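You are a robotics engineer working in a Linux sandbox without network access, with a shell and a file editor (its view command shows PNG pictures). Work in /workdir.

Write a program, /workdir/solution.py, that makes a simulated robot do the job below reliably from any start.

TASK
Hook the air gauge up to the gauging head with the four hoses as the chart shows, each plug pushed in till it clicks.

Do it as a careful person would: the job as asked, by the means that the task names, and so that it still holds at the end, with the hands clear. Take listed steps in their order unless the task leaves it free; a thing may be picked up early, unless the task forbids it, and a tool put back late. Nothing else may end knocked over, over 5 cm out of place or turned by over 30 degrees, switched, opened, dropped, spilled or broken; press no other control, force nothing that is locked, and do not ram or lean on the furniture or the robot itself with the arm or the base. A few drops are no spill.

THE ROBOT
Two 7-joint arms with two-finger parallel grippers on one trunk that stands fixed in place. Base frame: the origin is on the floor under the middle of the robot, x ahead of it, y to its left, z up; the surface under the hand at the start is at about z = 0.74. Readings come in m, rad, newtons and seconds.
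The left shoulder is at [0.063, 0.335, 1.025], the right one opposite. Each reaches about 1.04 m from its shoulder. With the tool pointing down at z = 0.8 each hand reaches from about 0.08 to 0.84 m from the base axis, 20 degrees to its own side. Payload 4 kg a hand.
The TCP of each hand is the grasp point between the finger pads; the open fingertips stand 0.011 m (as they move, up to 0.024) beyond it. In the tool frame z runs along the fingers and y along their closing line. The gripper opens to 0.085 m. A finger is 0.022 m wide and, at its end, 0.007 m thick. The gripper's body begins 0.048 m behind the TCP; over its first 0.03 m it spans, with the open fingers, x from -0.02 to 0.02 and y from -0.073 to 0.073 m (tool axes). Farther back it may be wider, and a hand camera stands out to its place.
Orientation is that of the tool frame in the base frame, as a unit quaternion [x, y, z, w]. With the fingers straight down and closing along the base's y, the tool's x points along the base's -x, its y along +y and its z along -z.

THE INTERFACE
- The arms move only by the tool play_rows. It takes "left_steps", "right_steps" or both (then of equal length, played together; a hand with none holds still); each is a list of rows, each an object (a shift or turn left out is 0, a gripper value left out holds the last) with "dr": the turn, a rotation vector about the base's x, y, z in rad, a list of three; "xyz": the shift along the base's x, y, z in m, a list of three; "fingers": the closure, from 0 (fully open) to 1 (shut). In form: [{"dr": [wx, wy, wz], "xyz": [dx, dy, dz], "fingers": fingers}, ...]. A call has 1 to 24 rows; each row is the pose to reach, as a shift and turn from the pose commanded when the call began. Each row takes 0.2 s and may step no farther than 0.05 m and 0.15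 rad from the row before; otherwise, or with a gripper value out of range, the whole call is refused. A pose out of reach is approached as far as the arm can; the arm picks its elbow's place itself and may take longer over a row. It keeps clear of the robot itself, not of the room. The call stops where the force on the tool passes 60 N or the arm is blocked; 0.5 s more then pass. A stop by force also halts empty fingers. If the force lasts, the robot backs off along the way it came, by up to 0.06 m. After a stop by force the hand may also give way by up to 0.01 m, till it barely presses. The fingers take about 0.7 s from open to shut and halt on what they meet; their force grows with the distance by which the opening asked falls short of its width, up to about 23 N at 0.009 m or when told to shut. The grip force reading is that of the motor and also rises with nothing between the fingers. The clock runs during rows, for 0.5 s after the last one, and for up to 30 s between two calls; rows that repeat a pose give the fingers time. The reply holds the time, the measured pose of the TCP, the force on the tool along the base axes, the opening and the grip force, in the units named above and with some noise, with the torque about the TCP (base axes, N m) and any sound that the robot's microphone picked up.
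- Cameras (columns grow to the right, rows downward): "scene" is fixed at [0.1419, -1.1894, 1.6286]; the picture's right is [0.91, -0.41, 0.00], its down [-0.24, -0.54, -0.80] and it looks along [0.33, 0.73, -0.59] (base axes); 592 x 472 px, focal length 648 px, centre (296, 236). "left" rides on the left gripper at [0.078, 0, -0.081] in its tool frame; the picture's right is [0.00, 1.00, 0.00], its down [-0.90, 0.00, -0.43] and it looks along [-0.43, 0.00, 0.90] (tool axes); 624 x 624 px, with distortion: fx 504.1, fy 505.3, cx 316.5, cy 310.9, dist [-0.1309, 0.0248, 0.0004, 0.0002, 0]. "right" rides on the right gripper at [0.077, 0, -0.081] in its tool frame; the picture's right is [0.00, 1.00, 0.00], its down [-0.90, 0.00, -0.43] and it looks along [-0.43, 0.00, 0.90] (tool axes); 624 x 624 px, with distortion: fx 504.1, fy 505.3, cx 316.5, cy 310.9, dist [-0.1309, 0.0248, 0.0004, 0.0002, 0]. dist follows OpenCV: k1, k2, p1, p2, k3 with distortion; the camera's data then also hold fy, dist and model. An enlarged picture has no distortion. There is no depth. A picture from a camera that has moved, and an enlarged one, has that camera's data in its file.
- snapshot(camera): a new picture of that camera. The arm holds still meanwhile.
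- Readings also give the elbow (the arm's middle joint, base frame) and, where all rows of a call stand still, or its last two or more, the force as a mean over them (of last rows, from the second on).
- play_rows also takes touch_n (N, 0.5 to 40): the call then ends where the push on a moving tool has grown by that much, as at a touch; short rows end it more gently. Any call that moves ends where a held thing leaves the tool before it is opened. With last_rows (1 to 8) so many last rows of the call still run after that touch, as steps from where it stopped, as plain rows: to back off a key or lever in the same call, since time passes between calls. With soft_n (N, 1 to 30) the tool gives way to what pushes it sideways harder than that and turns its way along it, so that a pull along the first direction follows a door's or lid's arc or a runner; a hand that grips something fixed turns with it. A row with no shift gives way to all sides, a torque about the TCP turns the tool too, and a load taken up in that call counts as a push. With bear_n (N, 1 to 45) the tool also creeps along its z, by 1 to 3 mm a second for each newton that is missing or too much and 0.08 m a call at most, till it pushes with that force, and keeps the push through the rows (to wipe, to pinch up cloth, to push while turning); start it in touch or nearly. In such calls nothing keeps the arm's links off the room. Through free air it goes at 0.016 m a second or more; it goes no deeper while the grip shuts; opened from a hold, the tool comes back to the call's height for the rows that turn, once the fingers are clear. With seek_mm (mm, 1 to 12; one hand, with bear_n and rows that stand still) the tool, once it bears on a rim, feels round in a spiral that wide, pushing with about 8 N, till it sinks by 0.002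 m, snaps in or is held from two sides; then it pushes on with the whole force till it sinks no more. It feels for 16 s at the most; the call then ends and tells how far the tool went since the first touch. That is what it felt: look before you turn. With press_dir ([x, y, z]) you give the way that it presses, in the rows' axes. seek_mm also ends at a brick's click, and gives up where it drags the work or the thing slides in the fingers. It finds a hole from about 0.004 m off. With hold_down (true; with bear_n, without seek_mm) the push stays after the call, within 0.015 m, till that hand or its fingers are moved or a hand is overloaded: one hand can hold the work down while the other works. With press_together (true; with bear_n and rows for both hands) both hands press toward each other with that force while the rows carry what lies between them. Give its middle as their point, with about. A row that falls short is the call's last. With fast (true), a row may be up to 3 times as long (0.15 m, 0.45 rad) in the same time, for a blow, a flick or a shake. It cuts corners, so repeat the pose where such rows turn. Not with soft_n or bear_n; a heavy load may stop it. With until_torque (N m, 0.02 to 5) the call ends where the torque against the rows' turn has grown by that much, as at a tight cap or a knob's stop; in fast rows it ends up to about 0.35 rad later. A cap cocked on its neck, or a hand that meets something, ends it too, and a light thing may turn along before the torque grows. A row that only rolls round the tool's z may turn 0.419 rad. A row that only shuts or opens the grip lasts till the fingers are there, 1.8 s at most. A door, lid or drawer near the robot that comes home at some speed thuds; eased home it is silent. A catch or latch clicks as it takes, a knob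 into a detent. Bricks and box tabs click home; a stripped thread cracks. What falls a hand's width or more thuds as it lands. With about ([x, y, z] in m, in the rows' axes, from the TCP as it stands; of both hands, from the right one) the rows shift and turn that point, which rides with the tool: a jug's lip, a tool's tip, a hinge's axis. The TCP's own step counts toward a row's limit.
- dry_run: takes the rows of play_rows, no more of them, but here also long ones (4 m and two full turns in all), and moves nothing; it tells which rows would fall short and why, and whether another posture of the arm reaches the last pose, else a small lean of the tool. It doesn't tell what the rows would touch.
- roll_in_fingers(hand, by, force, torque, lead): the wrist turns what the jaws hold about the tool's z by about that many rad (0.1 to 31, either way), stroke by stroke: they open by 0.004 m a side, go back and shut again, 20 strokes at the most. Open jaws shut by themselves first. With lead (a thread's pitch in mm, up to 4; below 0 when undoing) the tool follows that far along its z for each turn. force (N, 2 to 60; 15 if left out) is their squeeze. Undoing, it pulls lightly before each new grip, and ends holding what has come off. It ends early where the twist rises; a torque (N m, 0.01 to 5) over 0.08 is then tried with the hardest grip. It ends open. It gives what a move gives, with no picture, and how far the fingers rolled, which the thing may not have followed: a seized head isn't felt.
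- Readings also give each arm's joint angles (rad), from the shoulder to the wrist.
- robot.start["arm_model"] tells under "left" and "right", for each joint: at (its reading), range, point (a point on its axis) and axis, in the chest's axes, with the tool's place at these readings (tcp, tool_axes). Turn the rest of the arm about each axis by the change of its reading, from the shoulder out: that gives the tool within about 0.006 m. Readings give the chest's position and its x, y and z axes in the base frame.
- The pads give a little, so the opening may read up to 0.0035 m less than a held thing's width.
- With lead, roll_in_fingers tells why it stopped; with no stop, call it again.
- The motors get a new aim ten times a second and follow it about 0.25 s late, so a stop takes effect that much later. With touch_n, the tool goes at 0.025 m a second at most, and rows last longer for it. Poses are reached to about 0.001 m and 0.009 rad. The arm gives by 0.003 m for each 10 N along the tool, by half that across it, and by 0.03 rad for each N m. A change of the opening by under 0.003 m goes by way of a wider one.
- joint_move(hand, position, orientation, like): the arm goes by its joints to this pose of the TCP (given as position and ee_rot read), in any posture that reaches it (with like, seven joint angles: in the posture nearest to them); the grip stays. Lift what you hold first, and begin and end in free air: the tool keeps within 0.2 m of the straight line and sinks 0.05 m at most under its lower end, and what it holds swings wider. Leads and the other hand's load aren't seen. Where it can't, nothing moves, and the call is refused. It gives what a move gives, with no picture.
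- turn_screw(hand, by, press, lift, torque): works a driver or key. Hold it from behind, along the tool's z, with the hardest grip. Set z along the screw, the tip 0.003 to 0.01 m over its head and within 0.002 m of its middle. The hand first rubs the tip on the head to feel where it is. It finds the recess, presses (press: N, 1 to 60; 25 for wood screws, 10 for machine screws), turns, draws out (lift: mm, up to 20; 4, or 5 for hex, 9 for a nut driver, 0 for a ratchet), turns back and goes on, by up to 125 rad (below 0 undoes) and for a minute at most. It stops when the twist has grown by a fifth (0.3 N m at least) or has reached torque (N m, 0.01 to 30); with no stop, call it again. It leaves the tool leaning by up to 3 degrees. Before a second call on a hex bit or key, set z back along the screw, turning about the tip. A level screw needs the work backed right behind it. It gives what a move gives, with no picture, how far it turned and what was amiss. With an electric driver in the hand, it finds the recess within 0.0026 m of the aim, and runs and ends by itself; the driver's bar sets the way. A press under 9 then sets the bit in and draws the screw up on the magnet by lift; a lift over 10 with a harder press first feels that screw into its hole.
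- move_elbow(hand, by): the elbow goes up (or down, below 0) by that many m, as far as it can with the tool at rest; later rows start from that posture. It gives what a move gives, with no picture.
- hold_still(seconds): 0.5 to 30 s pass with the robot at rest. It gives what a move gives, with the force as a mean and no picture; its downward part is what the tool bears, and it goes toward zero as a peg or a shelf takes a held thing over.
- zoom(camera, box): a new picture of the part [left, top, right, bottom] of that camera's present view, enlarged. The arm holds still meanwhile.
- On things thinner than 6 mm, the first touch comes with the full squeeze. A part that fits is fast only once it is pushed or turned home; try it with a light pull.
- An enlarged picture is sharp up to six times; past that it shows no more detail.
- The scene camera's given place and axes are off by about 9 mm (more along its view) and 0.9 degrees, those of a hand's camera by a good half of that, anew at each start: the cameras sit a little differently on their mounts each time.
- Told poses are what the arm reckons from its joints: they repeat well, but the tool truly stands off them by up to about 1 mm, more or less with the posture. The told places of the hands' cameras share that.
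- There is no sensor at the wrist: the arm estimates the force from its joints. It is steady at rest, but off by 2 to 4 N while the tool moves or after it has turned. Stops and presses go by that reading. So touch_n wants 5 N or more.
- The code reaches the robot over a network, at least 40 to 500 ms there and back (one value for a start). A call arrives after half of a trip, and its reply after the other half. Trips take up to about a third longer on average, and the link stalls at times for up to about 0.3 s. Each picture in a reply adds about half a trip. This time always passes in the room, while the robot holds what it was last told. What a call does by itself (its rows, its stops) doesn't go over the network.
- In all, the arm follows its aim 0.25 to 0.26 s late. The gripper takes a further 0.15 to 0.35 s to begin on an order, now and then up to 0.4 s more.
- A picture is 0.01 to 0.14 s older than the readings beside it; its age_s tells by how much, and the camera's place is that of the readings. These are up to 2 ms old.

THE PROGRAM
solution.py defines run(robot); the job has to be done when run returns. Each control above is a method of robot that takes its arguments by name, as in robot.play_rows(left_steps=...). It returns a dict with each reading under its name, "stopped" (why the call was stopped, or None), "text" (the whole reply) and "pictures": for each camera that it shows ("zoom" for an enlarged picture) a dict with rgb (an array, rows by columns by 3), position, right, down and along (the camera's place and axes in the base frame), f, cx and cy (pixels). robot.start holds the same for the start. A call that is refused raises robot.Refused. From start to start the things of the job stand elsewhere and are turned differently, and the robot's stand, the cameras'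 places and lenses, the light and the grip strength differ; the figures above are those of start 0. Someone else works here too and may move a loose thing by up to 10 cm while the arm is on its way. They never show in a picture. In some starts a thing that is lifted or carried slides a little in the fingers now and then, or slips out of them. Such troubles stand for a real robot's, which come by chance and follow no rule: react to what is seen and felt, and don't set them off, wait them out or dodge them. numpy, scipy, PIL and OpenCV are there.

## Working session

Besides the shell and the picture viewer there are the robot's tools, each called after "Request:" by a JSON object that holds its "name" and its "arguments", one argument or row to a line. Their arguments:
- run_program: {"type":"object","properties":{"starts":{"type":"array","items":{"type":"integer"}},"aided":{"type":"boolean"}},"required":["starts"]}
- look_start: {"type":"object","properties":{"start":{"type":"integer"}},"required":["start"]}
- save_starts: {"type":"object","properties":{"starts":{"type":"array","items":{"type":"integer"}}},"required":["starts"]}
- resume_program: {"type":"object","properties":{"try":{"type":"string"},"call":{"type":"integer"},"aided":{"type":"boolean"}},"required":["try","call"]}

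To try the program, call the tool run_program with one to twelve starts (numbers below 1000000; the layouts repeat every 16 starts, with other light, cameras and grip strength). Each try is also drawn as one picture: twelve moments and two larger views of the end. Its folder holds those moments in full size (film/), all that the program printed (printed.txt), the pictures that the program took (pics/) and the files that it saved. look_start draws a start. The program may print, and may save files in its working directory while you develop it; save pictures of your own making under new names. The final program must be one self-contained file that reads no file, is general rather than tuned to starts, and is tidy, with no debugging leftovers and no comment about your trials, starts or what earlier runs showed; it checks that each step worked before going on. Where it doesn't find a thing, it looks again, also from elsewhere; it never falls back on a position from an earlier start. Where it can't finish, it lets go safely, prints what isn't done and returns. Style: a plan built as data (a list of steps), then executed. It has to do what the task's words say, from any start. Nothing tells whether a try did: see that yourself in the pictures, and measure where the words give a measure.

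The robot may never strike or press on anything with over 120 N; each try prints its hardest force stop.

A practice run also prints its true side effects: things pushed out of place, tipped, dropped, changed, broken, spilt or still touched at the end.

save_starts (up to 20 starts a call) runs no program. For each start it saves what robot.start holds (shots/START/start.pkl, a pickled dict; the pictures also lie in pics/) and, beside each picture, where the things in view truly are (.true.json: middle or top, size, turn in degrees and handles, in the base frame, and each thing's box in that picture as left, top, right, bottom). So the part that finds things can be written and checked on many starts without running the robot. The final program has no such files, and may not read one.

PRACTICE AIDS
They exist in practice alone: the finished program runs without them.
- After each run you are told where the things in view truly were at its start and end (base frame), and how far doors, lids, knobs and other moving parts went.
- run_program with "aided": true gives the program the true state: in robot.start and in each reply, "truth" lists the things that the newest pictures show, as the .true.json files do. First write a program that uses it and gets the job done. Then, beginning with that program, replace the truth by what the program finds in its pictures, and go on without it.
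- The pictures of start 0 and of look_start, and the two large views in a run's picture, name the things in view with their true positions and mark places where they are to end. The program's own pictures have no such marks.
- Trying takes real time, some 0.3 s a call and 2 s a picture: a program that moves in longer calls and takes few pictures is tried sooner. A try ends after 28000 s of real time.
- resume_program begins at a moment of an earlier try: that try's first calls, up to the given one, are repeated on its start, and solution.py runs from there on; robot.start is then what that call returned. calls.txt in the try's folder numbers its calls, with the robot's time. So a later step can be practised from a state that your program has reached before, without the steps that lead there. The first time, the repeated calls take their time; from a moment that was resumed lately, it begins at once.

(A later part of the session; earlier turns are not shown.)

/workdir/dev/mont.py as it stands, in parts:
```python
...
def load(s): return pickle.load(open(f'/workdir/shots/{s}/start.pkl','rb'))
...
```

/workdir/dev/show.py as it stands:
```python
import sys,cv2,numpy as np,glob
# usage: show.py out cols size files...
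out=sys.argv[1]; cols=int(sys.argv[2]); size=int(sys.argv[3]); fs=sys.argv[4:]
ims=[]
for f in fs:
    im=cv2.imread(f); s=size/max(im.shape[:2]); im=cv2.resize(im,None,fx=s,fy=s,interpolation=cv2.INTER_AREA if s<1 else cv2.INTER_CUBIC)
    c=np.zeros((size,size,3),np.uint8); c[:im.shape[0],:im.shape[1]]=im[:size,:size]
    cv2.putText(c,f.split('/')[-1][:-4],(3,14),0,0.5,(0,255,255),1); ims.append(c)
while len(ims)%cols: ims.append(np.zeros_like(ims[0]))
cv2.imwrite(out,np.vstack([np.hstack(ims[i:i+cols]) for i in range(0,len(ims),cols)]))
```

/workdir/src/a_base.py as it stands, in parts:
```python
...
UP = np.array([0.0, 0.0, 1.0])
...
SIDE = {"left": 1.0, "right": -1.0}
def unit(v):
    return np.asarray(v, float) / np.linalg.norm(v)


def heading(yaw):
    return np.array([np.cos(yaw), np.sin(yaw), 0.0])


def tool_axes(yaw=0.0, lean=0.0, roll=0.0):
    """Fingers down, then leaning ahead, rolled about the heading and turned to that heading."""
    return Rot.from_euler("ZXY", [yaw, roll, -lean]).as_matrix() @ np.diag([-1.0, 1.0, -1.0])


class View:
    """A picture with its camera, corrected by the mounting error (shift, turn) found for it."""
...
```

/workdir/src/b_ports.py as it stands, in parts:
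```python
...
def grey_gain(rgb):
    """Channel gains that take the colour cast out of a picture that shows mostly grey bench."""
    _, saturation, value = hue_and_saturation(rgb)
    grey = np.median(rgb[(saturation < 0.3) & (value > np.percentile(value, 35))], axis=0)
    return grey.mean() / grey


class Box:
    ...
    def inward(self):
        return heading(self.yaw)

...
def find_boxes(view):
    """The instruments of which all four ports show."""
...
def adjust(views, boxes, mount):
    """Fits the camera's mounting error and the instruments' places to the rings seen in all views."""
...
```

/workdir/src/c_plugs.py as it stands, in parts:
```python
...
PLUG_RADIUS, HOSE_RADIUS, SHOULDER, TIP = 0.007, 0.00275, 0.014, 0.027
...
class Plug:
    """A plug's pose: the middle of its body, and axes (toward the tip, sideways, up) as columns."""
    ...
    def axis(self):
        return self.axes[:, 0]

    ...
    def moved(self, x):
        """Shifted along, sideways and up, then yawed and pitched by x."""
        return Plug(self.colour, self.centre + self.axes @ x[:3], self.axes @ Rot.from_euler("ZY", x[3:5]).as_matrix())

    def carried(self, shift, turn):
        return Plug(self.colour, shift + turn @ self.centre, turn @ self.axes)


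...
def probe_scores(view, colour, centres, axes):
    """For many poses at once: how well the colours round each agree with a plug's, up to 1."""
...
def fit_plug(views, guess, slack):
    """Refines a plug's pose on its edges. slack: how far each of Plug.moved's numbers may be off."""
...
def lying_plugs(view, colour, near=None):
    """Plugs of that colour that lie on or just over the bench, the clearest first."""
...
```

```bash
cd /workdir && cat > src/d_arm.py <<'E'


class Arm:
    """One arm with its hand camera. A pose is a pair: the TCP's position and the tool's axes."""

    def __init__(self, robot, hand):
        self.robot, self.hand, self.side, self.reply = robot, hand, SIDE[hand], robot.start
        self.mount, self.gain = np.zeros(6), grey_gain(robot.start["pictures"][hand]["rgb"])

    def read(self, name):
        return np.array(self.reply[f"{self.hand}_{name}"], float)

    @property
    def pose(self):
        return self.read("position"), Rot.from_quat(self.read("ee_rot")).as_matrix()

    def rows(self, poses):
        position, axes = self.pose
        return [{"xyz": (p - position).tolist(), "dr": Rot.from_matrix(a @ axes.T).as_rotvec().tolist()} for p, a in poses]

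    def play(self, rows, **options):
        self.reply = self.robot.play_rows(**{f"{self.hand}_steps": rows}, **options)

    def can_reach(self, poses):
        return "fall short" not in self.robot.dry_run(**{f"{self.hand}_steps": self.rows(poses)})["text"]

    def go(self, *poses, step=0.04):
        """Goes through the poses and comes to rest. Tells whether it got there."""
        way = between([self.pose, *poses], step)
        way += way[-1:] * 2
        for first in range(0, len(way), 24):
            self.play(self.rows(way[first:first + 24]))
            if self.reply["stopped"] or np.linalg.norm(self.pose[0] - way[first:first + 24][-1][0]) > 0.005:
                return False
        return True

    def shift(self, by, step=0.04, **options):
        """Moves in a straight line from the pose last commanded."""
        count = int(np.ceil(np.linalg.norm(by) / step))
        self.play([{"xyz": (by * (k + 1) / count).tolist()} for k in range(count)], **options)

    def open_to(self, width):
        self.play([{"fingers": float(np.clip(1 - width / FULL_OPENING, 0, 1))}])

    def look(self):
        return View(self.robot.snapshot(camera=self.hand)["pictures"][self.hand], self.mount, self.gain)

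    def look_closely(self, box):
        return View(self.robot.zoom(camera=self.hand, box=box)["pictures"]["zoom"], self.mount, self.gain)


def between(poses, step):
    """The way through the poses in even steps, without the first."""
    way = []
    for (p0, a0), (p1, a1) in zip(poses, poses[1:]):
        turn = Rot.from_matrix(a1 @ a0.T).as_rotvec()
        count = max(1, int(np.ceil(max(np.linalg.norm(p1 - p0) / step, np.linalg.norm(turn) / 0.12))))
        way += [(p0 + (p1 - p0) * part, Rot.from_rotvec(turn * part).as_matrix() @ a0)
                for part in np.arange(1, count + 1) / count]
    return way


def aimed_at(target, axes, distance):
    """The pose with those axes in which the hand camera sees the target just clear of the fingers."""
    return target - axes @ (CAMERA_AT + distance * unit([-0.4, 0, 0.9])), axes
E
sed -i 's/^SIDE = .*/SIDE = {"left": 1.0, "right": -1.0}\nFULL_OPENING = 0.085\nCAMERA_AT = np.array([0.078, 0.0, -0.081])/' src/a_base.py
cat > dev/proxy.py <<'E'


import pickle, time
np.set_printoptions(suppress=True, precision=4, linewidth=200)
class Proxy:
    def __init__(s, robot):
        s.r=robot; s.start=robot.start; s.Refused=robot.Refused; s.log=[]; s.truth={}; s.n=0
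    def __getattr__(s, name):
        f=getattr(s.r,name)
        def call(**kw):
            r=f(**kw); s.n+=1
            s.log.append((name,kw,r))
            if r.get('stopped') and 'as much as was asked' not in r['stopped']: print('  [%d] STOP'%s.n, r['stopped'][:160])
            for l in r['text'].split('\n'):
                if l.startswith('heard') and 'snap' not in l: print('  [%d]'%s.n, l)
            return r
        return call
    def save(s, **extra):
        pickle.dump(s.log, open('log.pkl','wb')); pickle.dump(extra, open('extra.pkl','wb'))
_run=run
def run(robot):
    p=Proxy(robot)
    try: _run(p)
    finally: p.save()
E
cat > dev/proto.py <<'E'


HELD_AT = np.array([-0.001, 0, 0.0213]); LEAN = 0.35
def reset(arm):
    p, a = arm.pose
    arm.go((np.array([0.42, p[1], max(p[2], 1.1)]), a), park_pose(arm))
    p, a = park_pose(arm)
    arm.reply = arm.robot.joint_move(hand=arm.hand, position=p.tolist(), orientation=Rot.from_matrix(a).as_quat().tolist(), like=[-1.3,0.75,-1.5,1.7,-2.3,-1.1,-0.3])
def park_pose(arm): return np.array([0.42, 0.55*arm.side, 1.05]), tool_axes(0, 0.35)
def survey(arm):
    boxes = {}; views = []
    for y in (0.12*arm.side, -0.1*arm.side, 0.2*arm.side, 0):
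        arm.go((np.array([0.38, y, 0.98]), tool_axes(0, 0.35)))
        v = arm.look(); arm.gain = arm.gain*grey_gain(v.rgb); views.append(v); boxes = {**find_boxes(v), **boxes}
        if len(boxes) == 2: break
    print(arm.hand, len(views), list(boxes))
    mid = (boxes['gauge'].port(3)+boxes['head'].port(0))/2
    for dy, lean, roll, dist in [(0,0,0,.24),(.55,.3,0,.26),(0,.65,0,.25),(-.55,.3,0,.26),(0,.3,.35,.26),(0,.3,-.35,.26)]:
        if not arm.go(aimed_at(mid, tool_axes(dy, lean, roll), dist)): print('cal short', dy, lean, roll)
        views.append(arm.look())
    for _ in range(2): arm.mount, boxes, spread, fit, seen = adjust(views, boxes, arm.mount)
    print(arm.mount, spread, [len(s) for s in seen], {n:(b.middle, round(np.degrees(b.yaw),1)) for n,b in boxes.items()})
    arm.boxes = boxes
    p, a = arm.pose
    arm.go((np.array([0.4, 0.2*arm.side, 1.0]), tool_axes(0, 0.35)), park_pose(arm))
def truth(arm, name, near):
    r = arm.robot.log[-1][2]
    t = [t for t in r.get('truth', []) if t['name'] == name]
    return min(t, key=lambda t: np.linalg.norm(t['centre']-near)) if t else None
def search(arm, colour):
    found = []
    for x, y in ((0.45, 0.36), (0.62, 0.45), (0.42, 0.12), (0.42, -0.1)):
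        arm.go((np.array([x, y*arm.side, 1.08]), tool_axes(0, 0.15)))
        v = arm.look()
        for p in lying_plugs(v, colour):
            if p.agreement > 0.6 and p.score > 0.7 and all(np.linalg.norm(p.centre-q.centre) > 0.02 for q in found) and all(np.linalg.norm(p.centre[:2]-b.port(i)[:2]) > 0.06 for b in arm.boxes.values() for i in range(4)): found.append(p)
        if len(found) >= arm.want: break
    return found
def grasp_pose(plug):
    a = tool_axes(plug.yaw, LEAN); return plug.centre - 0.002*heading(plug.yaw) - a@np.array([0,0,0.0213]), a
def pick(arm, plug):
    arm.open_to(0.03)
    for _ in range(2):
        p, a = grasp_pose(plug)
        if not arm.go((np.r_[p[:2], arm.pose[0][2]], a), (p+0.08*UP, a)): print('hover short')
        v = arm.look(); c = lying_plugs(v, plug.colour, plug.centre)
        if not c: print('lost'); return False
        new = min(c, key=lambda q: np.linalg.norm(q.centre-plug.centre)); off = np.linalg.norm(new.centre-plug.centre); plug = new
        t = truth(arm, plug.colour+' plug', plug.centre)
        print('  plug', plug.centre, round(np.degrees(plug.yaw)), round(plug.score,2), round(plug.agreement,2), t and (plug.axes.T@(plug.centre-t['centre'])*1000).round(1), t and t['tilt'])
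        if off < 0.015: break
    p, a = grasp_pose(plug); p[2] = 0.775
    arm.go((p+0.03*UP, a), (p, a), step=0.025)
    arm.shift(-0.014*UP, step=0.003, touch_n=7); z = arm.pose[0][2]
    arm.shift(0.001*UP); arm.open_to(0)
    print('  grasp', z, arm.read('opening'), arm.read('grip_force'))
    return 0.011 < arm.read('opening') < 0.016
def held_plug(arm, view, colour):
    p, a = arm.pose
    nominal = Plug(colour, HELD_AT, tool_axes(0, LEAN).T).carried(p, a)
    along, up, pitch = (g.ravel() for g in np.meshgrid(np.arange(-12, 13)/1000, np.arange(-3, 7)/1000, np.radians(np.arange(-30, 31, 5))))
    centres = nominal.centre + np.c_[along, 0*up, up]@nominal.axes.T
    axes = np.c_[np.cos(pitch), 0*pitch, -np.sin(pitch)]@nominal.axes.T
    sc = probe_scores(view, colour, centres, axes) - 0.02*np.abs(up)/0.003 - 0.02*np.abs(pitch)/0.2
    ties = sc > sc.max()-0.02
    guess = nominal.moved(np.array([along[ties].mean(), 0, up[ties].mean(), 0, pitch[ties].mean()]))
    plug, agreement = fit_plug([view], guess, np.array([0.005, 0.002, 0.003, 0.01, 0.1]))
    t = truth(arm, colour+' plug', plug.centre)
    held = plug.carried(-a.T@p, a.T)
    print('  held', (held.centre*1000).round(1), 'pitch', round(np.degrees(np.arcsin((tool_axes(0,LEAN)@held.axis)[2])),1), round(sc.max(),2), round(agreement,2), t and ((plug.centre-t['centre'])*1000).round(1), t and (t['tilt'], round(np.degrees(np.arcsin(plug.axis[2])),1)))
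    return held
def port_pose(box, target, held, standoff, roll):
    a = tool_axes(box.yaw, LEAN, roll)
    a = Rot.align_vectors([box.inward], [a@held.axis])[0].as_matrix()@a
    return target - (standoff+TIP)*box.inward - a@held.centre, a
def insert(arm, colour, box, index):
    held = Plug(colour, HELD_AT, tool_axes(0, LEAN).T)
    port = box.port(index)
    far = np.linalg.norm(port[:2]-[0.06, 0.335*arm.side]) > 0.68
    roll = -0.25*arm.side*far
    p, a = arm.pose; z = 0.88
    q, b = port_pose(box, port, held, 0.03, roll)
    lane = min(bx.port(i)[0] for bx in arm.boxes.values() for i in (0, 3)) - 0.11
    if not arm.go((np.r_[p[:2], z], a), (np.array([min(p[0], lane), p[1], z]), a), (np.array([lane, q[1], z]), b), (q-0.02*box.inward+0.03*UP, b), (q, b)): print('carry short', arm.read('joint angles'))
    v = arm.look_closely([207, 315, 427, 535])
    held = held_plug(arm, v, colour)
    arm.go(port_pose(box, port, held, 0.003, roll), step=0.015)
    arm.shift(0.024*box.inward, step=0.002, touch_n=24)
    p, a = arm.pose
    print('  push', 'snap' in arm.reply['text'], round((box.inward@(port - p - a@held.centre))*1000,1), arm.read('ft_force'), arm.read('opening'), 'roll', roll)
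    arm.shift(-0.002*box.inward); print('  relax', arm.read('ft_force'))
    arm.open_to(0.03)
    p, a = arm.pose
    arm.go((p-0.04*a[:, 2], a), (np.array([lane, p[1], 0.95]), tool_axes(0, LEAN)), (np.array([0.42, 0.2*arm.side, 1.05]), tool_axes(0, LEAN)))
    arm.robot.snapshot(camera='scene')
def run(robot):
    arms = {h: Arm(robot, h) for h in SIDE}
    for arm in arms.values(): reset(arm)
    for arm in arms.values(): survey(arm)
    chart = {'red': (0, 2), 'blue': (1, 0), 'yellow': (2, 3), 'green': (3, 1)}
    for colour in ('yellow', 'blue', 'red', 'green'):
        arm = arms['left' if colour in ('yellow', 'blue') else 'right']
        ports = [(arm.boxes['gauge'], chart[colour][0]), (arm.boxes['head'], chart[colour][1])][::int(arm.side)]
        if FAR_FIRST: ports = ports[::-1]
        for k, (box, index) in enumerate(ports):
            arm.want = 2-k
            plugs = search(arm, colour)
            print(colour, box.name, index, [(p.centre.round(3), round(np.degrees(p.yaw))) for p in plugs], 't', arm.reply['t'])
            if not plugs: break
            plug = min(plugs, key=lambda p: p.centre[1]*arm.side)
            if pick(arm, plug): insert(arm, colour, box, index)
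            else:
                arm.open_to(0.03); p, a = arm.pose; arm.go((np.r_[p[:2], 1.05], a))
        arm.go(park_pose(arm))
FAR_FIRST = False
E
cat > dev/mk.sh <<'E'
#!/bin/bash
cd /workdir; cat "$@" > solution.py; python -c "import ast;ast.parse(open('solution.py').read())"
E
chmod +x dev/mk.sh; dev/mk.sh src/a_base.py src/b_ports.py src/c_plugs.py src/d_arm.py dev/proto.py dev/proxy.py
```

```text
(no output)
```

Request:
{"name": "run_program", "arguments": {
  "starts": [7,4],
  "aided": true
}}

```text
start 7: the program ran to its end; ended at 319 s after 166 calls; force stops 2, the hardest at 64 N; side effects: none; picture: runs/008_start7/film.png
truly, at the start (base frame, m): red hose middle [0.523, -0.304, 0.743]; red plug middle [0.667, -0.262, 0.747], turned -86.0 degrees; red plug middle [0.671, -0.326, 0.747], turned -86.0 degrees; blue hose middle [0.444, 0.476, 0.743]; blue plug middle [0.59, 0.444, 0.747], turned -115.0 degrees; blue plug middle [0.564, 0.386, 0.747], turned -114.0 degrees; yellow hose middle [0.673, 0.358, 0.743]; yellow plug middle [0.827, 0.366, 0.747], turned -125.0 degrees; yellow plug middle [0.791, 0.314, 0.747], turned -125.0 degrees; green hose middle [0.521, -0.48, 0.743]; green plug middle [0.644, -0.395, 0.747], turned -68.0 degrees; green plug middle [0.668, -0.454, 0.747], turned -68.0 degrees; air gauge middle [0.649, 0.12, 0.9], turned -84.0 degrees; gauging head middle [0.708, -0.115, 0.816], turned -86.0 degrees
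truly, at the end (base frame, m): red hose middle [0.523, -0.303, 0.743]; red plug middle [0.667, -0.262, 0.747], turned -86.0 degrees; red plug middle [0.671, -0.326, 0.747], turned -86.0 degrees; blue hose middle [0.454, 0.03, 0.757]; blue plug middle [0.573, -0.084, 0.75], turned -131.0 degrees; yellow hose middle [0.507, -0.103, 0.759]; yellow plug middle [0.605, -0.214, 0.747], turned 135.0 degrees; yellow plug middle [0.569, 0.087, 0.78], turned -84.0 degrees; green hose middle [0.47, -0.058, 0.76]; green plug middle [0.62, -0.096, 0.779], turned -86.0 degrees; green plug middle [0.575, 0.037, 0.78], turned -84.0 degrees
.9] pitch 0.5 0.96 0.43 [-1.1 -0.3  0.5] (90, np.float64(0.3))
  push True 13.8 [-14.1   2.1   3.2] 0.014 roll -0.0
  relax [-11.7   2.1   2.5]
yellow head 3 [(array([0.451, 0.264, 0.747]), 24)] t 120.0
  plug [0.4507 0.2644 0.7481] 24 1.0 0.8 [-1.4  0.   1.1] 90
  grasp 0.7661 0.014 27.4
  held [-5.5 -0.6 24.6] pitch 12.7 0.96 0.33 [ 3.4 -0.5 -1. ] (90, np.float64(13.0))
  push False 20.8 [-21.1   3.6   6.6] 0.014 roll -0.25
  relax [-19.8   3.3   6.1]
blue gauge 1 [(array([0.563, 0.386, 0.747]), -24), (array([0.589, 0.444, 0.747]), -24)] t 155.2
  plug [0.5617 0.3871 0.7481] -24 1.0 0.98 [-2.5  0.   1.1] 90
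  grasp 0.7657 0.014 28.1
  held [-2.7 -0.  21.6] pitch 0.8 0.93 0.7 [-1.4  0.1  0.4] (90, np.float64(0.8))
  push True 13.6 [-13.9   0.1   4.7] 0.014 roll -0.0
  relax [-9.4 -0.1  3.3]
blue head 0 [(array([0.499, 0.392, 0.747]), 41)] t 184.4
  plug [0.4986 0.3913 0.7483] 41 1.0 0.99 [-2.1 -0.4  1.3] 90
  grasp 0.7659 0.014 27.7
  held [-1.6 -0.  21.2] pitch 0.5 0.93 0.74 [-1.5 -0.3  0.5] (90, np.float64(0.4))
  push False 29.2 [-1.4 -1.1 -0.4] 0.014 roll -0.25
  relax [ 0.9 -1.  -1.2]
red head 2 [(array([ 0.669, -0.326,  0.747]), 4), (array([ 0.664, -0.262,  0.747]), 4)] t 217.1
  plug [ 0.6634 -0.2625  0.7488] 4 1.0 1.0 [-3.6 -0.3  1.8] 90
  [114] STOP stopped in row 6 (right hand): the force on the tool passed its limit at 60 N (the readings are from after the stop); the commanded pose is now the measured one
  grasp 0.8079 0.0 22.1
red gauge 0 [(array([ 0.665, -0.263,  0.747]), 4), (array([ 0.669, -0.327,  0.747]), 4)] t 235.2
  plug [ 0.6633 -0.2624  0.7487] 4 1.0 0.98 [-3.7 -0.1  1.6] 90
  [126] STOP stopped in row 2 (right hand): the force on the tool passed its limit at 64 N (the readings are from after the stop); the commanded pose is now the measured one
  grasp 0.8083 0.0 22.1
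green head 1 [(array([ 0.642, -0.396,  0.747]), 21), (array([ 0.666, -0.455,  0.747]), 22)] t 255.5
  plug [ 0.6409 -0.3955  0.7482] 22 1.0 0.99 [-3.1  0.7  1.2] 90
  grasp 0.766 0.014 28.4
  held [-2.4  0.3 21.5] pitch 0.2 0.87 0.67 [-2.4  0.1  0.9] (90, np.float64(0.1))
  push False 16.9 [-21.8  -4.5   6.2] 0.014 roll 0.0
  relax [-16.9  -4.1   5.7]
green gauge 3 [(array([ 0.512, -0.385,  0.747]), -47)] t 285.8
  plug [ 0.512  -0.3849  0.748 ] -48 0.96 0.97 [-1.4 -1.4  0.9] 89
  grasp 0.7663 0.014 27.8
  held [-0.4  0.6 20.6] pitch -0.0 0.91 0.76 [-2.4  0.1  0.4] (90, np.float64(-0.1))
  push True 13.2 [-13.4  -7.2   6.4] 0.0137 roll 0.0
  relax [-10.6  -6.2   6.1]

start 4: the program ran to its end; ended at 328 s after 180 calls; force stops 0; side effects: none; picture: runs/008_start4/film.png
truly, at the start (base frame, m): red hose middle [0.322, -0.166, 0.742]; red plug middle [0.469, -0.191, 0.747], turned -112.0 degrees; red plug middle [0.445, -0.251, 0.747], turned -112.0 degrees; blue hose middle [0.573, 0.38, 0.743]; blue plug middle [0.717, 0.421, 0.747], turned -86.0 degrees; blue plug middle [0.721, 0.357, 0.747], turned -86.0 degrees; yellow hose middle [0.357, 0.325, 0.743]; yellow plug middle [0.498, 0.275, 0.747], turned -122.0 degrees; yellow plug middle [0.464, 0.22, 0.747], turned -122.0 degrees; green hose middle [0.368, -0.299, 0.743]; green plug middle [0.517, -0.303, 0.747], turned -104.0 degrees; green plug middle [0.502, -0.365, 0.747], turned -104.0 degrees; gauging head middle [0.626, -0.122, 0.816], turned -97.0 degrees; air gauge middle [0.66, 0.126, 0.9], turned -97.0 degrees
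truly, at the end (base frame, m): blue hose middle [0.434, 0.167, 0.756]; blue plug middle [0.512, 0.05, 0.75], turned -150.0 degrees; green hose middle [0.427, -0.005, 0.764]; green plug middle [0.569, 0.061, 0.78], turned -97.0 degrees
(90, np.float64(1.0))
  push True 13.8 [-15.3   4.    4.7] 0.0141 roll -0.0
  relax [-11.5   4.1   4.7]
yellow head 3 [(array([0.507, 0.281, 0.747]), 23)] t 113.6
  plug [0.5058 0.2805 0.7485] 23 1.0 0.8 [-1.3 -0.   1.5] 90
  grasp 0.766 0.0141 29.9
  held [-1.3  0.3 21.3] pitch 0.3 0.91 0.47 [-0.9  0.2  0.9] (90, np.float64(0.1))
  push True 14.4 [-14.7   7.4   4.2] 0.0141 roll -0.25
  relax [-12.    5.6   2.8]
blue gauge 1 [(array([0.72 , 0.357, 0.747]), 3), (array([0.717, 0.421, 0.747]), 4)] t 150.7
  plug [0.7194 0.3574 0.7489] 4 1.0 0.96 [-1.5  0.5  1.9] 90
  grasp 0.766 0.0141 29.2
  held [-2.3  0.5 21.6] pitch 0.9 0.93 0.71 [-0.7  0.3 -0.1] (91, np.float64(1.1))
  push True 13.9 [-15.8   4.    4.8] 0.0141 roll -0.0
  relax [-13.3   3.6   3.9]
blue head 0 [(array([0.534, 0.398, 0.747]), 32)] t 178.9
  plug [0.5334 0.3981 0.7489] 32 1.0 0.97 [-1.9  0.1  1.9] 90
  grasp 0.7658 0.0141 30.0
carry short [ 3.063 -1.056  1.599  2.004 -1.7   -1.456 -1.936]
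  held [-2.5  0.7 21.8] pitch 0.4 0.96 0.71 [-0.9  0.8  0.6] (90, np.float64(0.4))
  push False 101.7 [-0.2 -0.7 -0.2] 0.0141 roll -0.0
  relax [ 2.6 -0.2 -2.5]
  [107] heard: thud
red head 2 [(array([ 0.446, -0.252,  0.746]), -21), (array([ 0.469, -0.193,  0.746]), -21)] t 208.2
  plug [ 0.4674 -0.1909  0.7478] -22 1.0 0.98 [-1.5 -0.5  0.7] 90
  grasp 0.7657 0.0141 30.4
  held [-1.9 -0.9 22.5] pitch 0.3 0.91 0.69 [-1.5  0.3 -0.5] (90, np.float64(0.2))
  push True 15.0 [-16.8  -1.3   3.3] 0.0141 roll 0.0
  relax [-11.5  -0.5   2. ]
red gauge 0 [(array([ 0.45 , -0.258,  0.746]), -29)] t 236.5
  plug [ 0.4485 -0.2563  0.7476] -30 1.0 0.97 [-1.7 -0.2  0.6] 90
  grasp 0.7659 0.0141 30.1
  held [-1.  -0.7 21.5] pitch -0.0 0.96 0.76 [-1.1  0.1  0. ] (90, np.float64(0.0))
  push True 14.8 [-10.1  -3.6   3.5] 0.0141 roll 0.25
  relax [-7.3 -2.1  2.6]
green head 1 [(array([ 0.502, -0.366,  0.747]), -14), (array([ 0.518, -0.304,  0.747]), -13)] t 270.0
  plug [ 0.5157 -0.3028  0.7477] -14 1.0 0.98 [-1.3 -0.1  0.7] 90
  grasp 0.7656 0.0141 30.0
  held [-2.4 -0.7 22.4] pitch 0.6 0.91 0.71 [-1.  -0.1 -0.4] (90, np.float64(0.5))
  push True 14.7 [-16.2   0.5   3.2] 0.0141 roll 0.0
  relax [-12.2   0.    2.1]
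green gauge 3 [(array([ 0.471, -0.344,  0.746]), -47)] t 297.8
  plug [ 0.4697 -0.3426  0.7472] -47 1.0 0.98 [-1.9 -0.   0.2] 90
  grasp 0.7656 0.0141 30.4
  held [-0.9 -0.7 22.1] pitch 0.6 0.93 0.73 [-1.5  0.1 -1. ] (90, np.float64(0.6))
  push True 14.6 [-11.1   0.3   3.4] 0.0141 roll 0.0
  relax [-8.7  0.   4.5]
```

View /workdir/runs/008_start7/film.png

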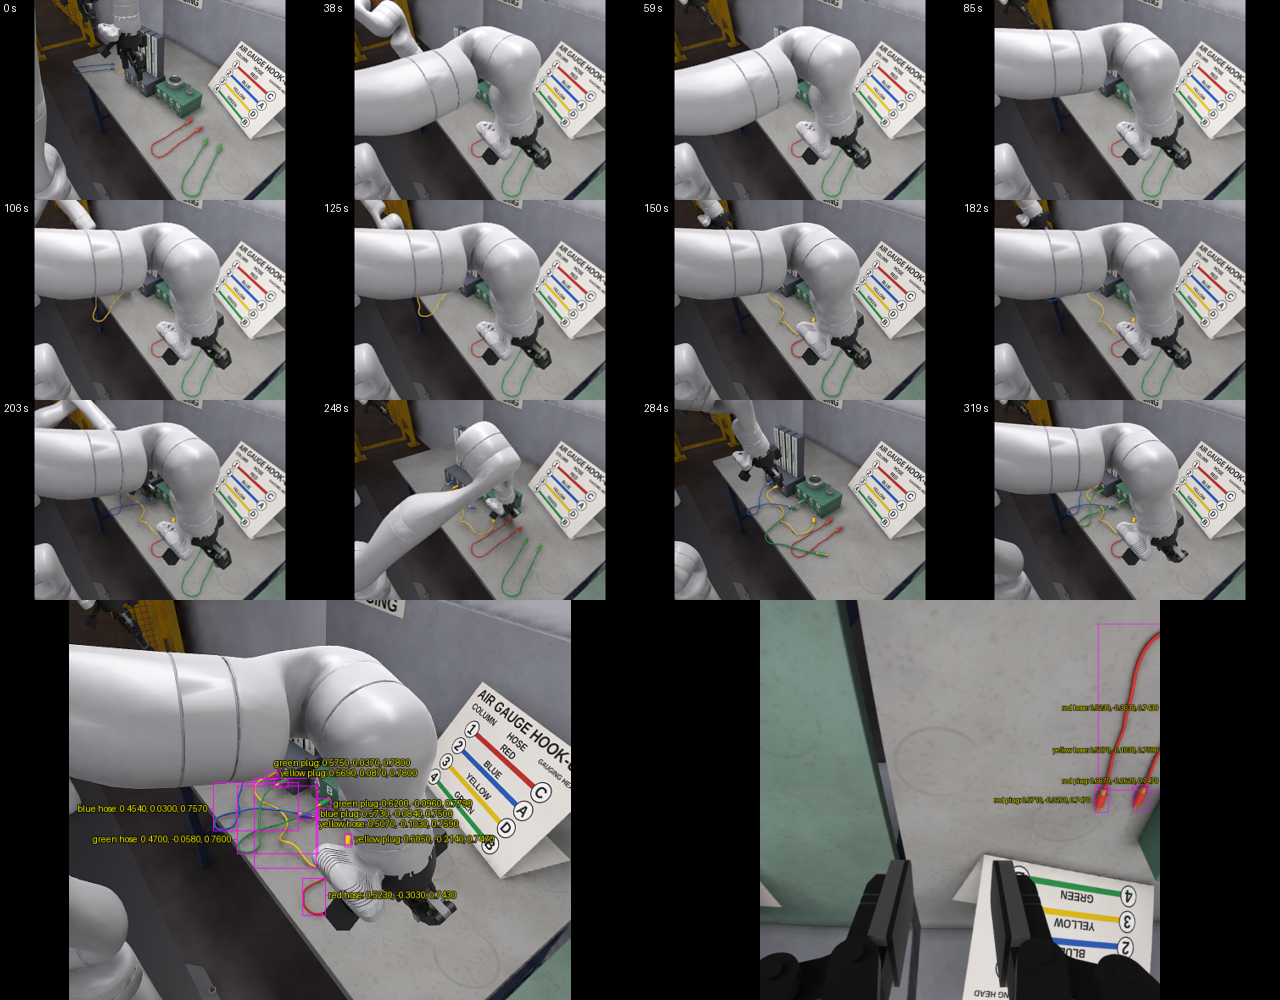

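```bash
cd /workdir && head -14 runs/008_start7/printed.txt | cut -c1-250; head -8 runs/008_start4/printed.txt | cut -c1-250; python dev/show.py dev/a.png 4 420 $(ls runs/008_start7/pics/*scene.png | tail -6) $(ls runs/008_start4/pics/*scene.png | tail -6)
```

```text
left 2 ['head', 'gauge']
cal short 0 0 0
cal short -0.55 0.3 0
cal short 0 0.3 -0.35
[-0.0013 -0.0015  0.0057  0.0005  0.007   0.007 ] 0.000634323447421052 [6, 6, 6, 6, 5, 7, 6, 5] {'head': (array([ 0.6378, -0.1203,  0.7804]), np.float64(3.7)), 'gauge': (array([0.579 , 0.1131, 0.7804]), np.float64(5.6))}
right 2 ['gauge', 'head']
cal short 0 0 0
cal short 0.55 0.3 0
cal short 0 0.3 0.35
[ 0.0028 -0.0043  0.0067  0.0088  0.0125 -0.0043] 0.0006566877683326799 [6, 7, 6, 5, 5, 6, 5, 6] {'gauge': (array([0.5782, 0.113 , 0.7799]), np.float64(5.6)), 'head': (array([ 0.6369, -0.1205,  0.7799]), np.float64(3.7))}
yellow gauge 2 [(array([0.791, 0.314, 0.747]), -34), (array([0.827, 0.366, 0.747]), -34)] t 86.8
  plug [0.7891 0.3145 0.7483] -35 1.0 0.8 [-1.9 -0.7  1.3] 90
  grasp 0.7657 0.014 27.8
  held [-1.7 -0.2 20.9] pitch 0.5 0.96 0.43 [-1.1 -0.3  0.5] (90, np.float64(0.3))
left 2 ['head', 'gauge']
cal short 0 0 0
cal short -0.55 0.3 0
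cal short 0 0.3 -0.35
[ 0.0023  0.0002  0.0054 -0.0027 -0.011  -0.0056] 0.0006511016026183261 [6, 6, 6, 6, 5, 5, 6, 6] {'head': (array([ 0.5575, -0.1128,  0.7801]), np.float64(-7.2)), 'gauge': (array([0.5908, 0.1344, 0.7801]), np.float64(-6.9))}
right 2 ['gauge', 'head']
cal short 0 0 0
cal short 0.55 0.3 0
```

View /workdir/dev/a.png

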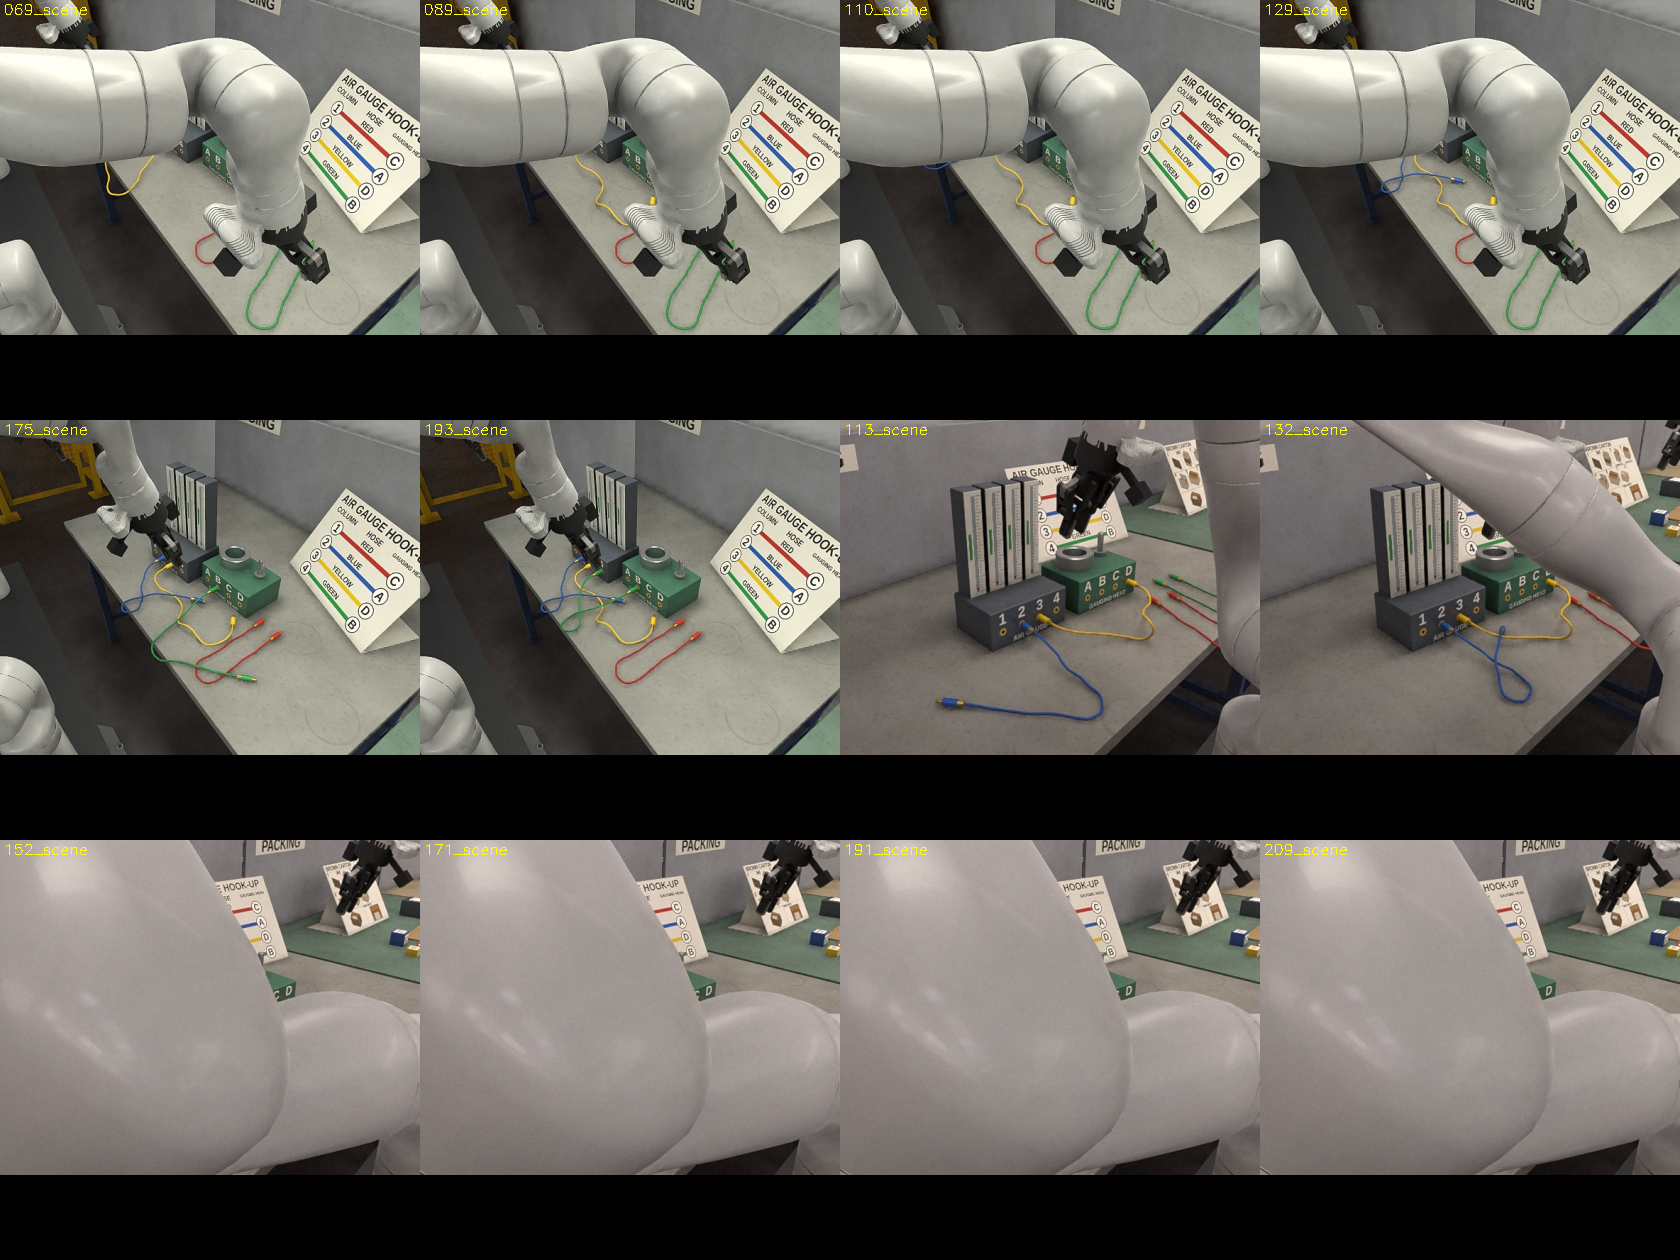

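```bash
cd /workdir && cat > dev/lg.py <<'E'
import sys,pickle,numpy as np
np.set_printoptions(suppress=True,precision=2,linewidth=220)
log=pickle.load(open(sys.argv[1]+'/log.pkl','rb')); a,b=int(sys.argv[2]),int(sys.argv[3])
for i,(n,kw,r) in enumerate(log):
    if not a<=i+1<=b: continue
    h='left' if 'left_steps' in kw or kw.get('hand')=='left' else 'right' if 'right_steps' in kw or kw.get('hand')=='right' else None
    if h is None or n=='dry_run': print(i+1,n,kw.get('camera',''),r['text'][:120] if n=='dry_run' else ''); continue
    ex=[l[:140] for l in r['text'].split('\n') if not l.startswith(('left_','right_','chest','t:','stopped'))]
    print(i+1,h[0],len(kw.get(h+'_steps',[])),{k:v for k,v in kw.items() if k.endswith('_n') or k=='seek_mm'} or '',round(r['t'],1),r[h+'_position'],np.array(r[h+'_joint angles']) if len(sys.argv)<5 else (r[h+'_ft_force'],r[h+'_wrist_torque'],r[h+'_opening']),(r['stopped'] or '')[:70],ex or '')
E
python dev/lg.py runs/008_start4 1 28; python dev/lg.py runs/008_start4 72 104;  python dev/lg.py runs/008_start7 97 106
```

```text
1 l 13  4.9 [0.42, 0.5501, 1.0501] [-1.7   0.79 -1.84  1.78  0.83  1.26  2.92]  ["left joints allow a turn about the tool's z of: [0.524, -6.283]"]
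2 l 0  16.3 [0.4202, 0.5503, 1.05] [-1.74  0.69 -1.75  1.78 -2.43 -1.17 -0.11]  
3 r 12  19.9 [0.4199, -0.5506, 1.0498] [-1.75  0.67 -1.72  1.78  0.68  1.15  3.06]  ["right joints allow a turn about the tool's z of: [6.283, -0.524]"]
4 r 0  31.0 [0.4201, -0.5501, 1.0502] [-1.75  0.69 -1.75  1.79 -2.43 -1.17 -0.11]  
5 l 13  34.3 [0.3795, 0.1196, 0.9797] [-1.55 -0.17 -2.14  2.04 -3.06 -0.72 -0.67]  ["left joints allow a turn about the tool's z of: [3.84, -2.269]"]
6 snapshot left 
7 l 8  37.0 [0.3799, -0.0999, 0.9796] [-1.78 -0.51 -2.68  1.5  -3.06 -0.98 -1.  ]  ["left joints allow a turn about the tool's z of: [4.189, -1.92]"]
8 snapshot left 
9 l 8  38.7 [0.4859, -0.0303, 0.9422] [-2.37 -0.6  -3.06  1.38 -3.06 -1.06 -0.74]  ['left hand out of reach, approached as far as the arm can: row 4 (row 4: joint 3, 5 at its end (1 is at the shoulder); short by 0.013 m and 0', "left joints allow a turn about the tool's z of: [3.665, -2.269]"]
10 snapshot left 
11 l 7  41.0 [0.5112, -0.0262, 0.9218] [-2.19 -0.7  -2.84  1.32 -3.03 -1.06 -1.32]  ["left joints allow a turn about the tool's z of: [4.363, -1.745]"]
12 snapshot left 
13 l 8  43.5 [0.4648, 0.0128, 0.8829] [-1.76 -0.6  -2.47  2.02 -2.55 -0.22 -1.43]  ["left joints allow a turn about the tool's z of: [5.061, -2.094]"]
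14 snapshot left 
15 l 8  46.1 [0.5034, 0.0438, 0.9154] [-2.52 -0.44 -3.08  1.82 -3.04 -0.53 -0.19]  ['left hand out of reach, approached as far as the arm can: row 6 (row 6: joint 3, 5 at its end (1 is at the shoulder); short by 0.013 m and 0', "left joints allow a turn about the tool's z of: [3.142, -2.793]"]
16 snapshot left 
17 l 7  48.4 [0.5006, -0.0359, 0.9124] [-2.05 -0.81 -2.74  1.22 -2.96 -1.19 -0.82]  ["left joints allow a turn about the tool's z of: [4.014, -2.269]"]
18 snapshot left 
19 l 8  50.2 [0.4998, 0.0288, 0.9127] [-2.48 -0.47 -3.06  1.76 -3.07 -0.6  -0.67]  ['left hand out of reach, approached as far as the arm can: row 5 (row 5: joint 3, 5 at its end (1 is at the shoulder); short by 0.017 m and 0', "left joints allow a turn about the tool's z of: [3.665, -2.269]"]
20 snapshot left 
21 l 17  55.9 [0.4198, 0.55, 1.0502] [-1.79  0.48 -1.55  1.78 -2.7  -1.02  0.16]  ["left joints allow a turn about the tool's z of: [3.665, -3.491]"]
22 r 13  59.2 [0.3796, -0.12, 0.9794] [-1.55 -0.17 -2.14  2.05 -3.06 -0.71 -0.67]  ["right joints allow a turn about the tool's z of: [2.269, -3.84]"]
23 snapshot right 
24 r 8  61.8 [0.38, 0.0998, 0.9802] [-1.77 -0.52 -2.65  1.5  -3.08 -0.98 -1.  ]  ["right joints allow a turn about the tool's z of: [1.92, -4.189]"]
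25 snapshot right 
26 r 8  63.5 [0.4852, 0.0423, 0.9427] [-2.34 -0.62 -3.04  1.34 -3.08 -1.08 -0.74]  ['right hand out of reach, approached as far as the arm can: row 4 (row 4: joint 3, 5 at its end (1 is at the shoulder); short by 0.012 m and ', "right joints allow a turn about the tool's z of: [2.269, -3.665]"]
27 snapshot right 
28 r 7  65.3 [0.5011, -0.0097, 0.928] [-2.46 -0.5  -3.08  1.63 -3.05 -0.76 -0.3 ]  ['right hand out of reach, approached as far as the arm can: row 4 (row 4: joint 3, 5 at its end (1 is at the shoulder); short by 0.009 m and ', "right joints allow a turn about the tool's z of: [2.618, -3.316]"]
72 snapshot scene 
73 l 11  146.0 [0.4203, 0.5504, 1.0496] [ 1.22 -0.42  1.54  1.84 -2.79 -0.99  0.25]  ["left joints allow a turn about the tool's z of: [3.665, -3.491]"]
74 l 7  148.0 [0.4502, 0.3599, 1.0801] [ 1.83 -0.36  1.56  1.7  -2.73 -1.3  -0.33]  ["left joints allow a turn about the tool's z of: [4.014, -2.967]"]
75 snapshot left 
76 l 7  150.7 [0.6195, 0.4501, 1.0792] [ 2.37 -0.74  1.95  1.07 -2.42 -1.57 -0.2 ]  ["left joints allow a turn about the tool's z of: [3.491, -3.142]"]
77 snapshot left 
78 l 1  152.2 [0.6193, 0.45, 1.0794] [ 2.37 -0.74  1.95  1.07 -2.42 -1.57 -0.2 ]  ["left joints allow a turn about the tool's z of: [3.491, -3.142]"]
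79 l 12  155.3 [0.7108, 0.3568, 0.8477] [ 2.59 -0.96  2.22  1.47 -2.08 -0.84 -0.72]  ["left joints allow a turn about the tool's z of: [3.84, -2.967]"]
80 snapshot left 
81 l 6  157.5 [0.7108, 0.3572, 0.7752] [ 2.63 -1.05  2.32  1.5  -1.97 -0.71 -0.82]  ["left joints allow a turn about the tool's z of: [4.014, -2.967]"]
82 l 5 {'touch_n': 7} 159.3 [0.7106, 0.3569, 0.766] [ 2.63 -1.07  2.33  1.51 -1.95 -0.7  -0.84] stopped in row 5 (left hand): the force on the tool changed by as much ["left joints allow a turn about the tool's z of: [4.014, -2.967]"]
83 l 1  160.2 [0.7106, 0.357, 0.7666] [ 2.63 -1.06  2.33  1.51 -1.95 -0.7  -0.84]  ["left joints allow a turn about the tool's z of: [4.014, -2.967]"]
84 l 1  161.4 [0.7106, 0.357, 0.7667] [ 2.63 -1.06  2.33  1.51 -1.95 -0.7  -0.84]  ["left joints allow a turn about the tool's z of: [4.014, -2.967]"]
85 l 21  166.3 [0.5287, 0.167, 0.7994] [ 2.9  -0.82  2.26  2.06 -1.65 -0.67 -1.54]  ["left joints allow a turn about the tool's z of: [4.538, -1.571]"]
86 zoom left 
87 l 4  168.1 [0.5554, 0.1633, 0.7999] [ 2.89 -0.87  2.24  1.95 -1.75 -0.72 -1.39]  ["left joints allow a turn about the tool's z of: [4.363, -1.745]"]
88 l 12 {'touch_n': 24} 171.2 [0.5712, 0.1618, 0.7994] [ 2.88 -0.9   2.22  1.87 -1.8  -0.76 -1.31]  ["left joints allow a turn about the tool's z of: [4.363, -1.92]", 'heard: snap']
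89 l 1  172.0 [0.5711, 0.1618, 0.7994] [ 2.88 -0.9   2.22  1.88 -1.79 -0.76 -1.31]  ["left joints allow a turn about the tool's z of: [4.363, -1.92]"]
90 l 1  173.7 [0.5711, 0.1618, 0.7994] [ 2.88 -0.9   2.22  1.88 -1.8  -0.76 -1.31]  ["left joints allow a turn about the tool's z of: [4.363, -1.745]"]
91 l 11  176.6 [0.4252, 0.1992, 1.0505] [ 2.08 -0.34  1.28  1.97 -2.47 -1.09 -1.04]  ["left joints allow a turn about the tool's z of: [4.712, -2.443]"]
92 snapshot scene 
93 l 7  178.9 [0.4502, 0.3601, 1.0799] [ 1.93 -0.63  1.32  1.7  -2.44 -1.49 -0.64]  ["left joints allow a turn about the tool's z of: [4.014, -2.967]"]
94 snapshot left 
95 l 1  180.3 [0.4502, 0.36, 1.0799] [ 1.93 -0.62  1.32  1.7  -2.44 -1.49 -0.64]  ["left joints allow a turn about the tool's z of: [4.014, -2.967]"]
96 l 13  183.5 [0.5272, 0.393, 0.8477] [ 2.37 -0.75  2.08  2.07 -1.8  -0.86 -1.67]  ["left joints allow a turn about the tool's z of: [4.712, -2.094]"]
97 snapshot left 
98 l 6  185.7 [0.5251, 0.3933, 0.7745] [ 2.46 -0.89  2.24  2.13 -1.5  -0.8  -1.93]  ["left joints allow a turn about the tool's z of: [4.887, -1.047]"]
99 l 5 {'touch_n': 7} 187.5 [0.5256, 0.3936, 0.7658] [ 2.47 -0.91  2.25  2.13 -1.47 -0.81 -1.96] stopped in row 5 (left hand): the force on the tool changed by as much ["left joints allow a turn about the tool's z of: [5.061, -1.047]"]
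100 l 1  188.4 [0.5254, 0.3937, 0.7667] [ 2.47 -0.91  2.25  2.13 -1.47 -0.81 -1.96]  ["left joints allow a turn about the tool's z of: [4.887, -1.047]"]
101 l 1  189.8 [0.5255, 0.3937, 0.7666] [ 2.47 -0.91  2.25  2.13 -1.47 -0.81 -1.96]  ["left joints allow a turn about the tool's z of: [4.887, -1.047]"]
102 l 22  194.0 [0.4383, 0.0539, 0.8812] [ 3.06 -1.06  1.6   2.   -1.7  -1.46 -1.94]  ['left hand out of reach, approached as far as the arm can: row 15 (row 15: joint 1 at its end (1 is at the shoulder); short by 0.008 m and 0.', "left joints allow a turn about the tool's z of: [4.887, -1.047]"]
103 zoom left 
104 l 12  195.3 [0.4423, 0.0526, 0.8796] [ 3.06 -1.06  1.61  1.99 -1.7  -1.45 -1.93]  ['left hand out of reach, approached as far as the arm can: row 1 (row 1: joint 1 at its end (1 is at the shoulder); short by 0.011 m and 0.01', "left joints allow a turn about the tool's z of: [4.887, -1.047]"]
97 l 5 {'touch_n': 7} 194.0 [0.4917, 0.3845, 0.7659] [-0.41  0.78 -0.63  2.16 -1.56 -0.65 -2.2 ] stopped in row 5 (left hand): the force on the tool changed by as much ["left joints allow a turn about the tool's z of: [5.236, -0.873]"]
98 l 1  194.9 [0.4923, 0.3856, 0.767] [-0.41  0.78 -0.63  2.16 -1.57 -0.65 -2.2 ]  ["left joints allow a turn about the tool's z of: [5.236, -0.873]"]
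99 l 1  196.4 [0.4924, 0.3855, 0.7671] [-0.41  0.78 -0.63  2.16 -1.57 -0.65 -2.2 ]  ["left joints allow a turn about the tool's z of: [5.236, -0.873]"]
100 l 21  201.3 [0.5674, -0.045, 0.7983] [ 0.18  0.99 -0.84  1.62 -1.78 -0.7  -1.8 ]  ["left joints allow a turn about the tool's z of: [4.887, -2.094]"]
101 zoom left 
102 l 4  203.3 [0.5932, -0.0432, 0.7999] [ 0.16  1.02 -0.86  1.54 -1.83 -0.73 -1.68]  ["left joints allow a turn about the tool's z of: [4.712, -2.269]"]
103 l 12 {'touch_n': 24} 205.7 [0.5949, -0.0441, 0.8002] [ 0.17  1.02 -0.85  1.52 -1.84 -0.74 -1.68] stopped in row 8 (left hand): the force on the tool changed by as much ["left joints allow a turn about the tool's z of: [4.712, -2.269]"]
104 l 1  206.6 [0.5941, -0.0435, 0.8007] [ 0.16  1.02 -0.86  1.53 -1.85 -0.73 -1.67]  ["left joints allow a turn about the tool's z of: [4.712, -2.269]"]
105 l 1  207.9 [0.5922, -0.0456, 0.8] [ 0.17  1.02 -0.86  1.53 -1.85 -0.73 -1.67]  ["left joints allow a turn about the tool's z of: [4.712, -2.269]"]
106 l 15  211.7 [0.4219, 0.2027, 1.0504] [-0.92  0.33 -1.7   1.91 -2.49 -1.09 -1.01]  ["left joints allow a turn about the tool's z of: [4.712, -2.618]"]
```

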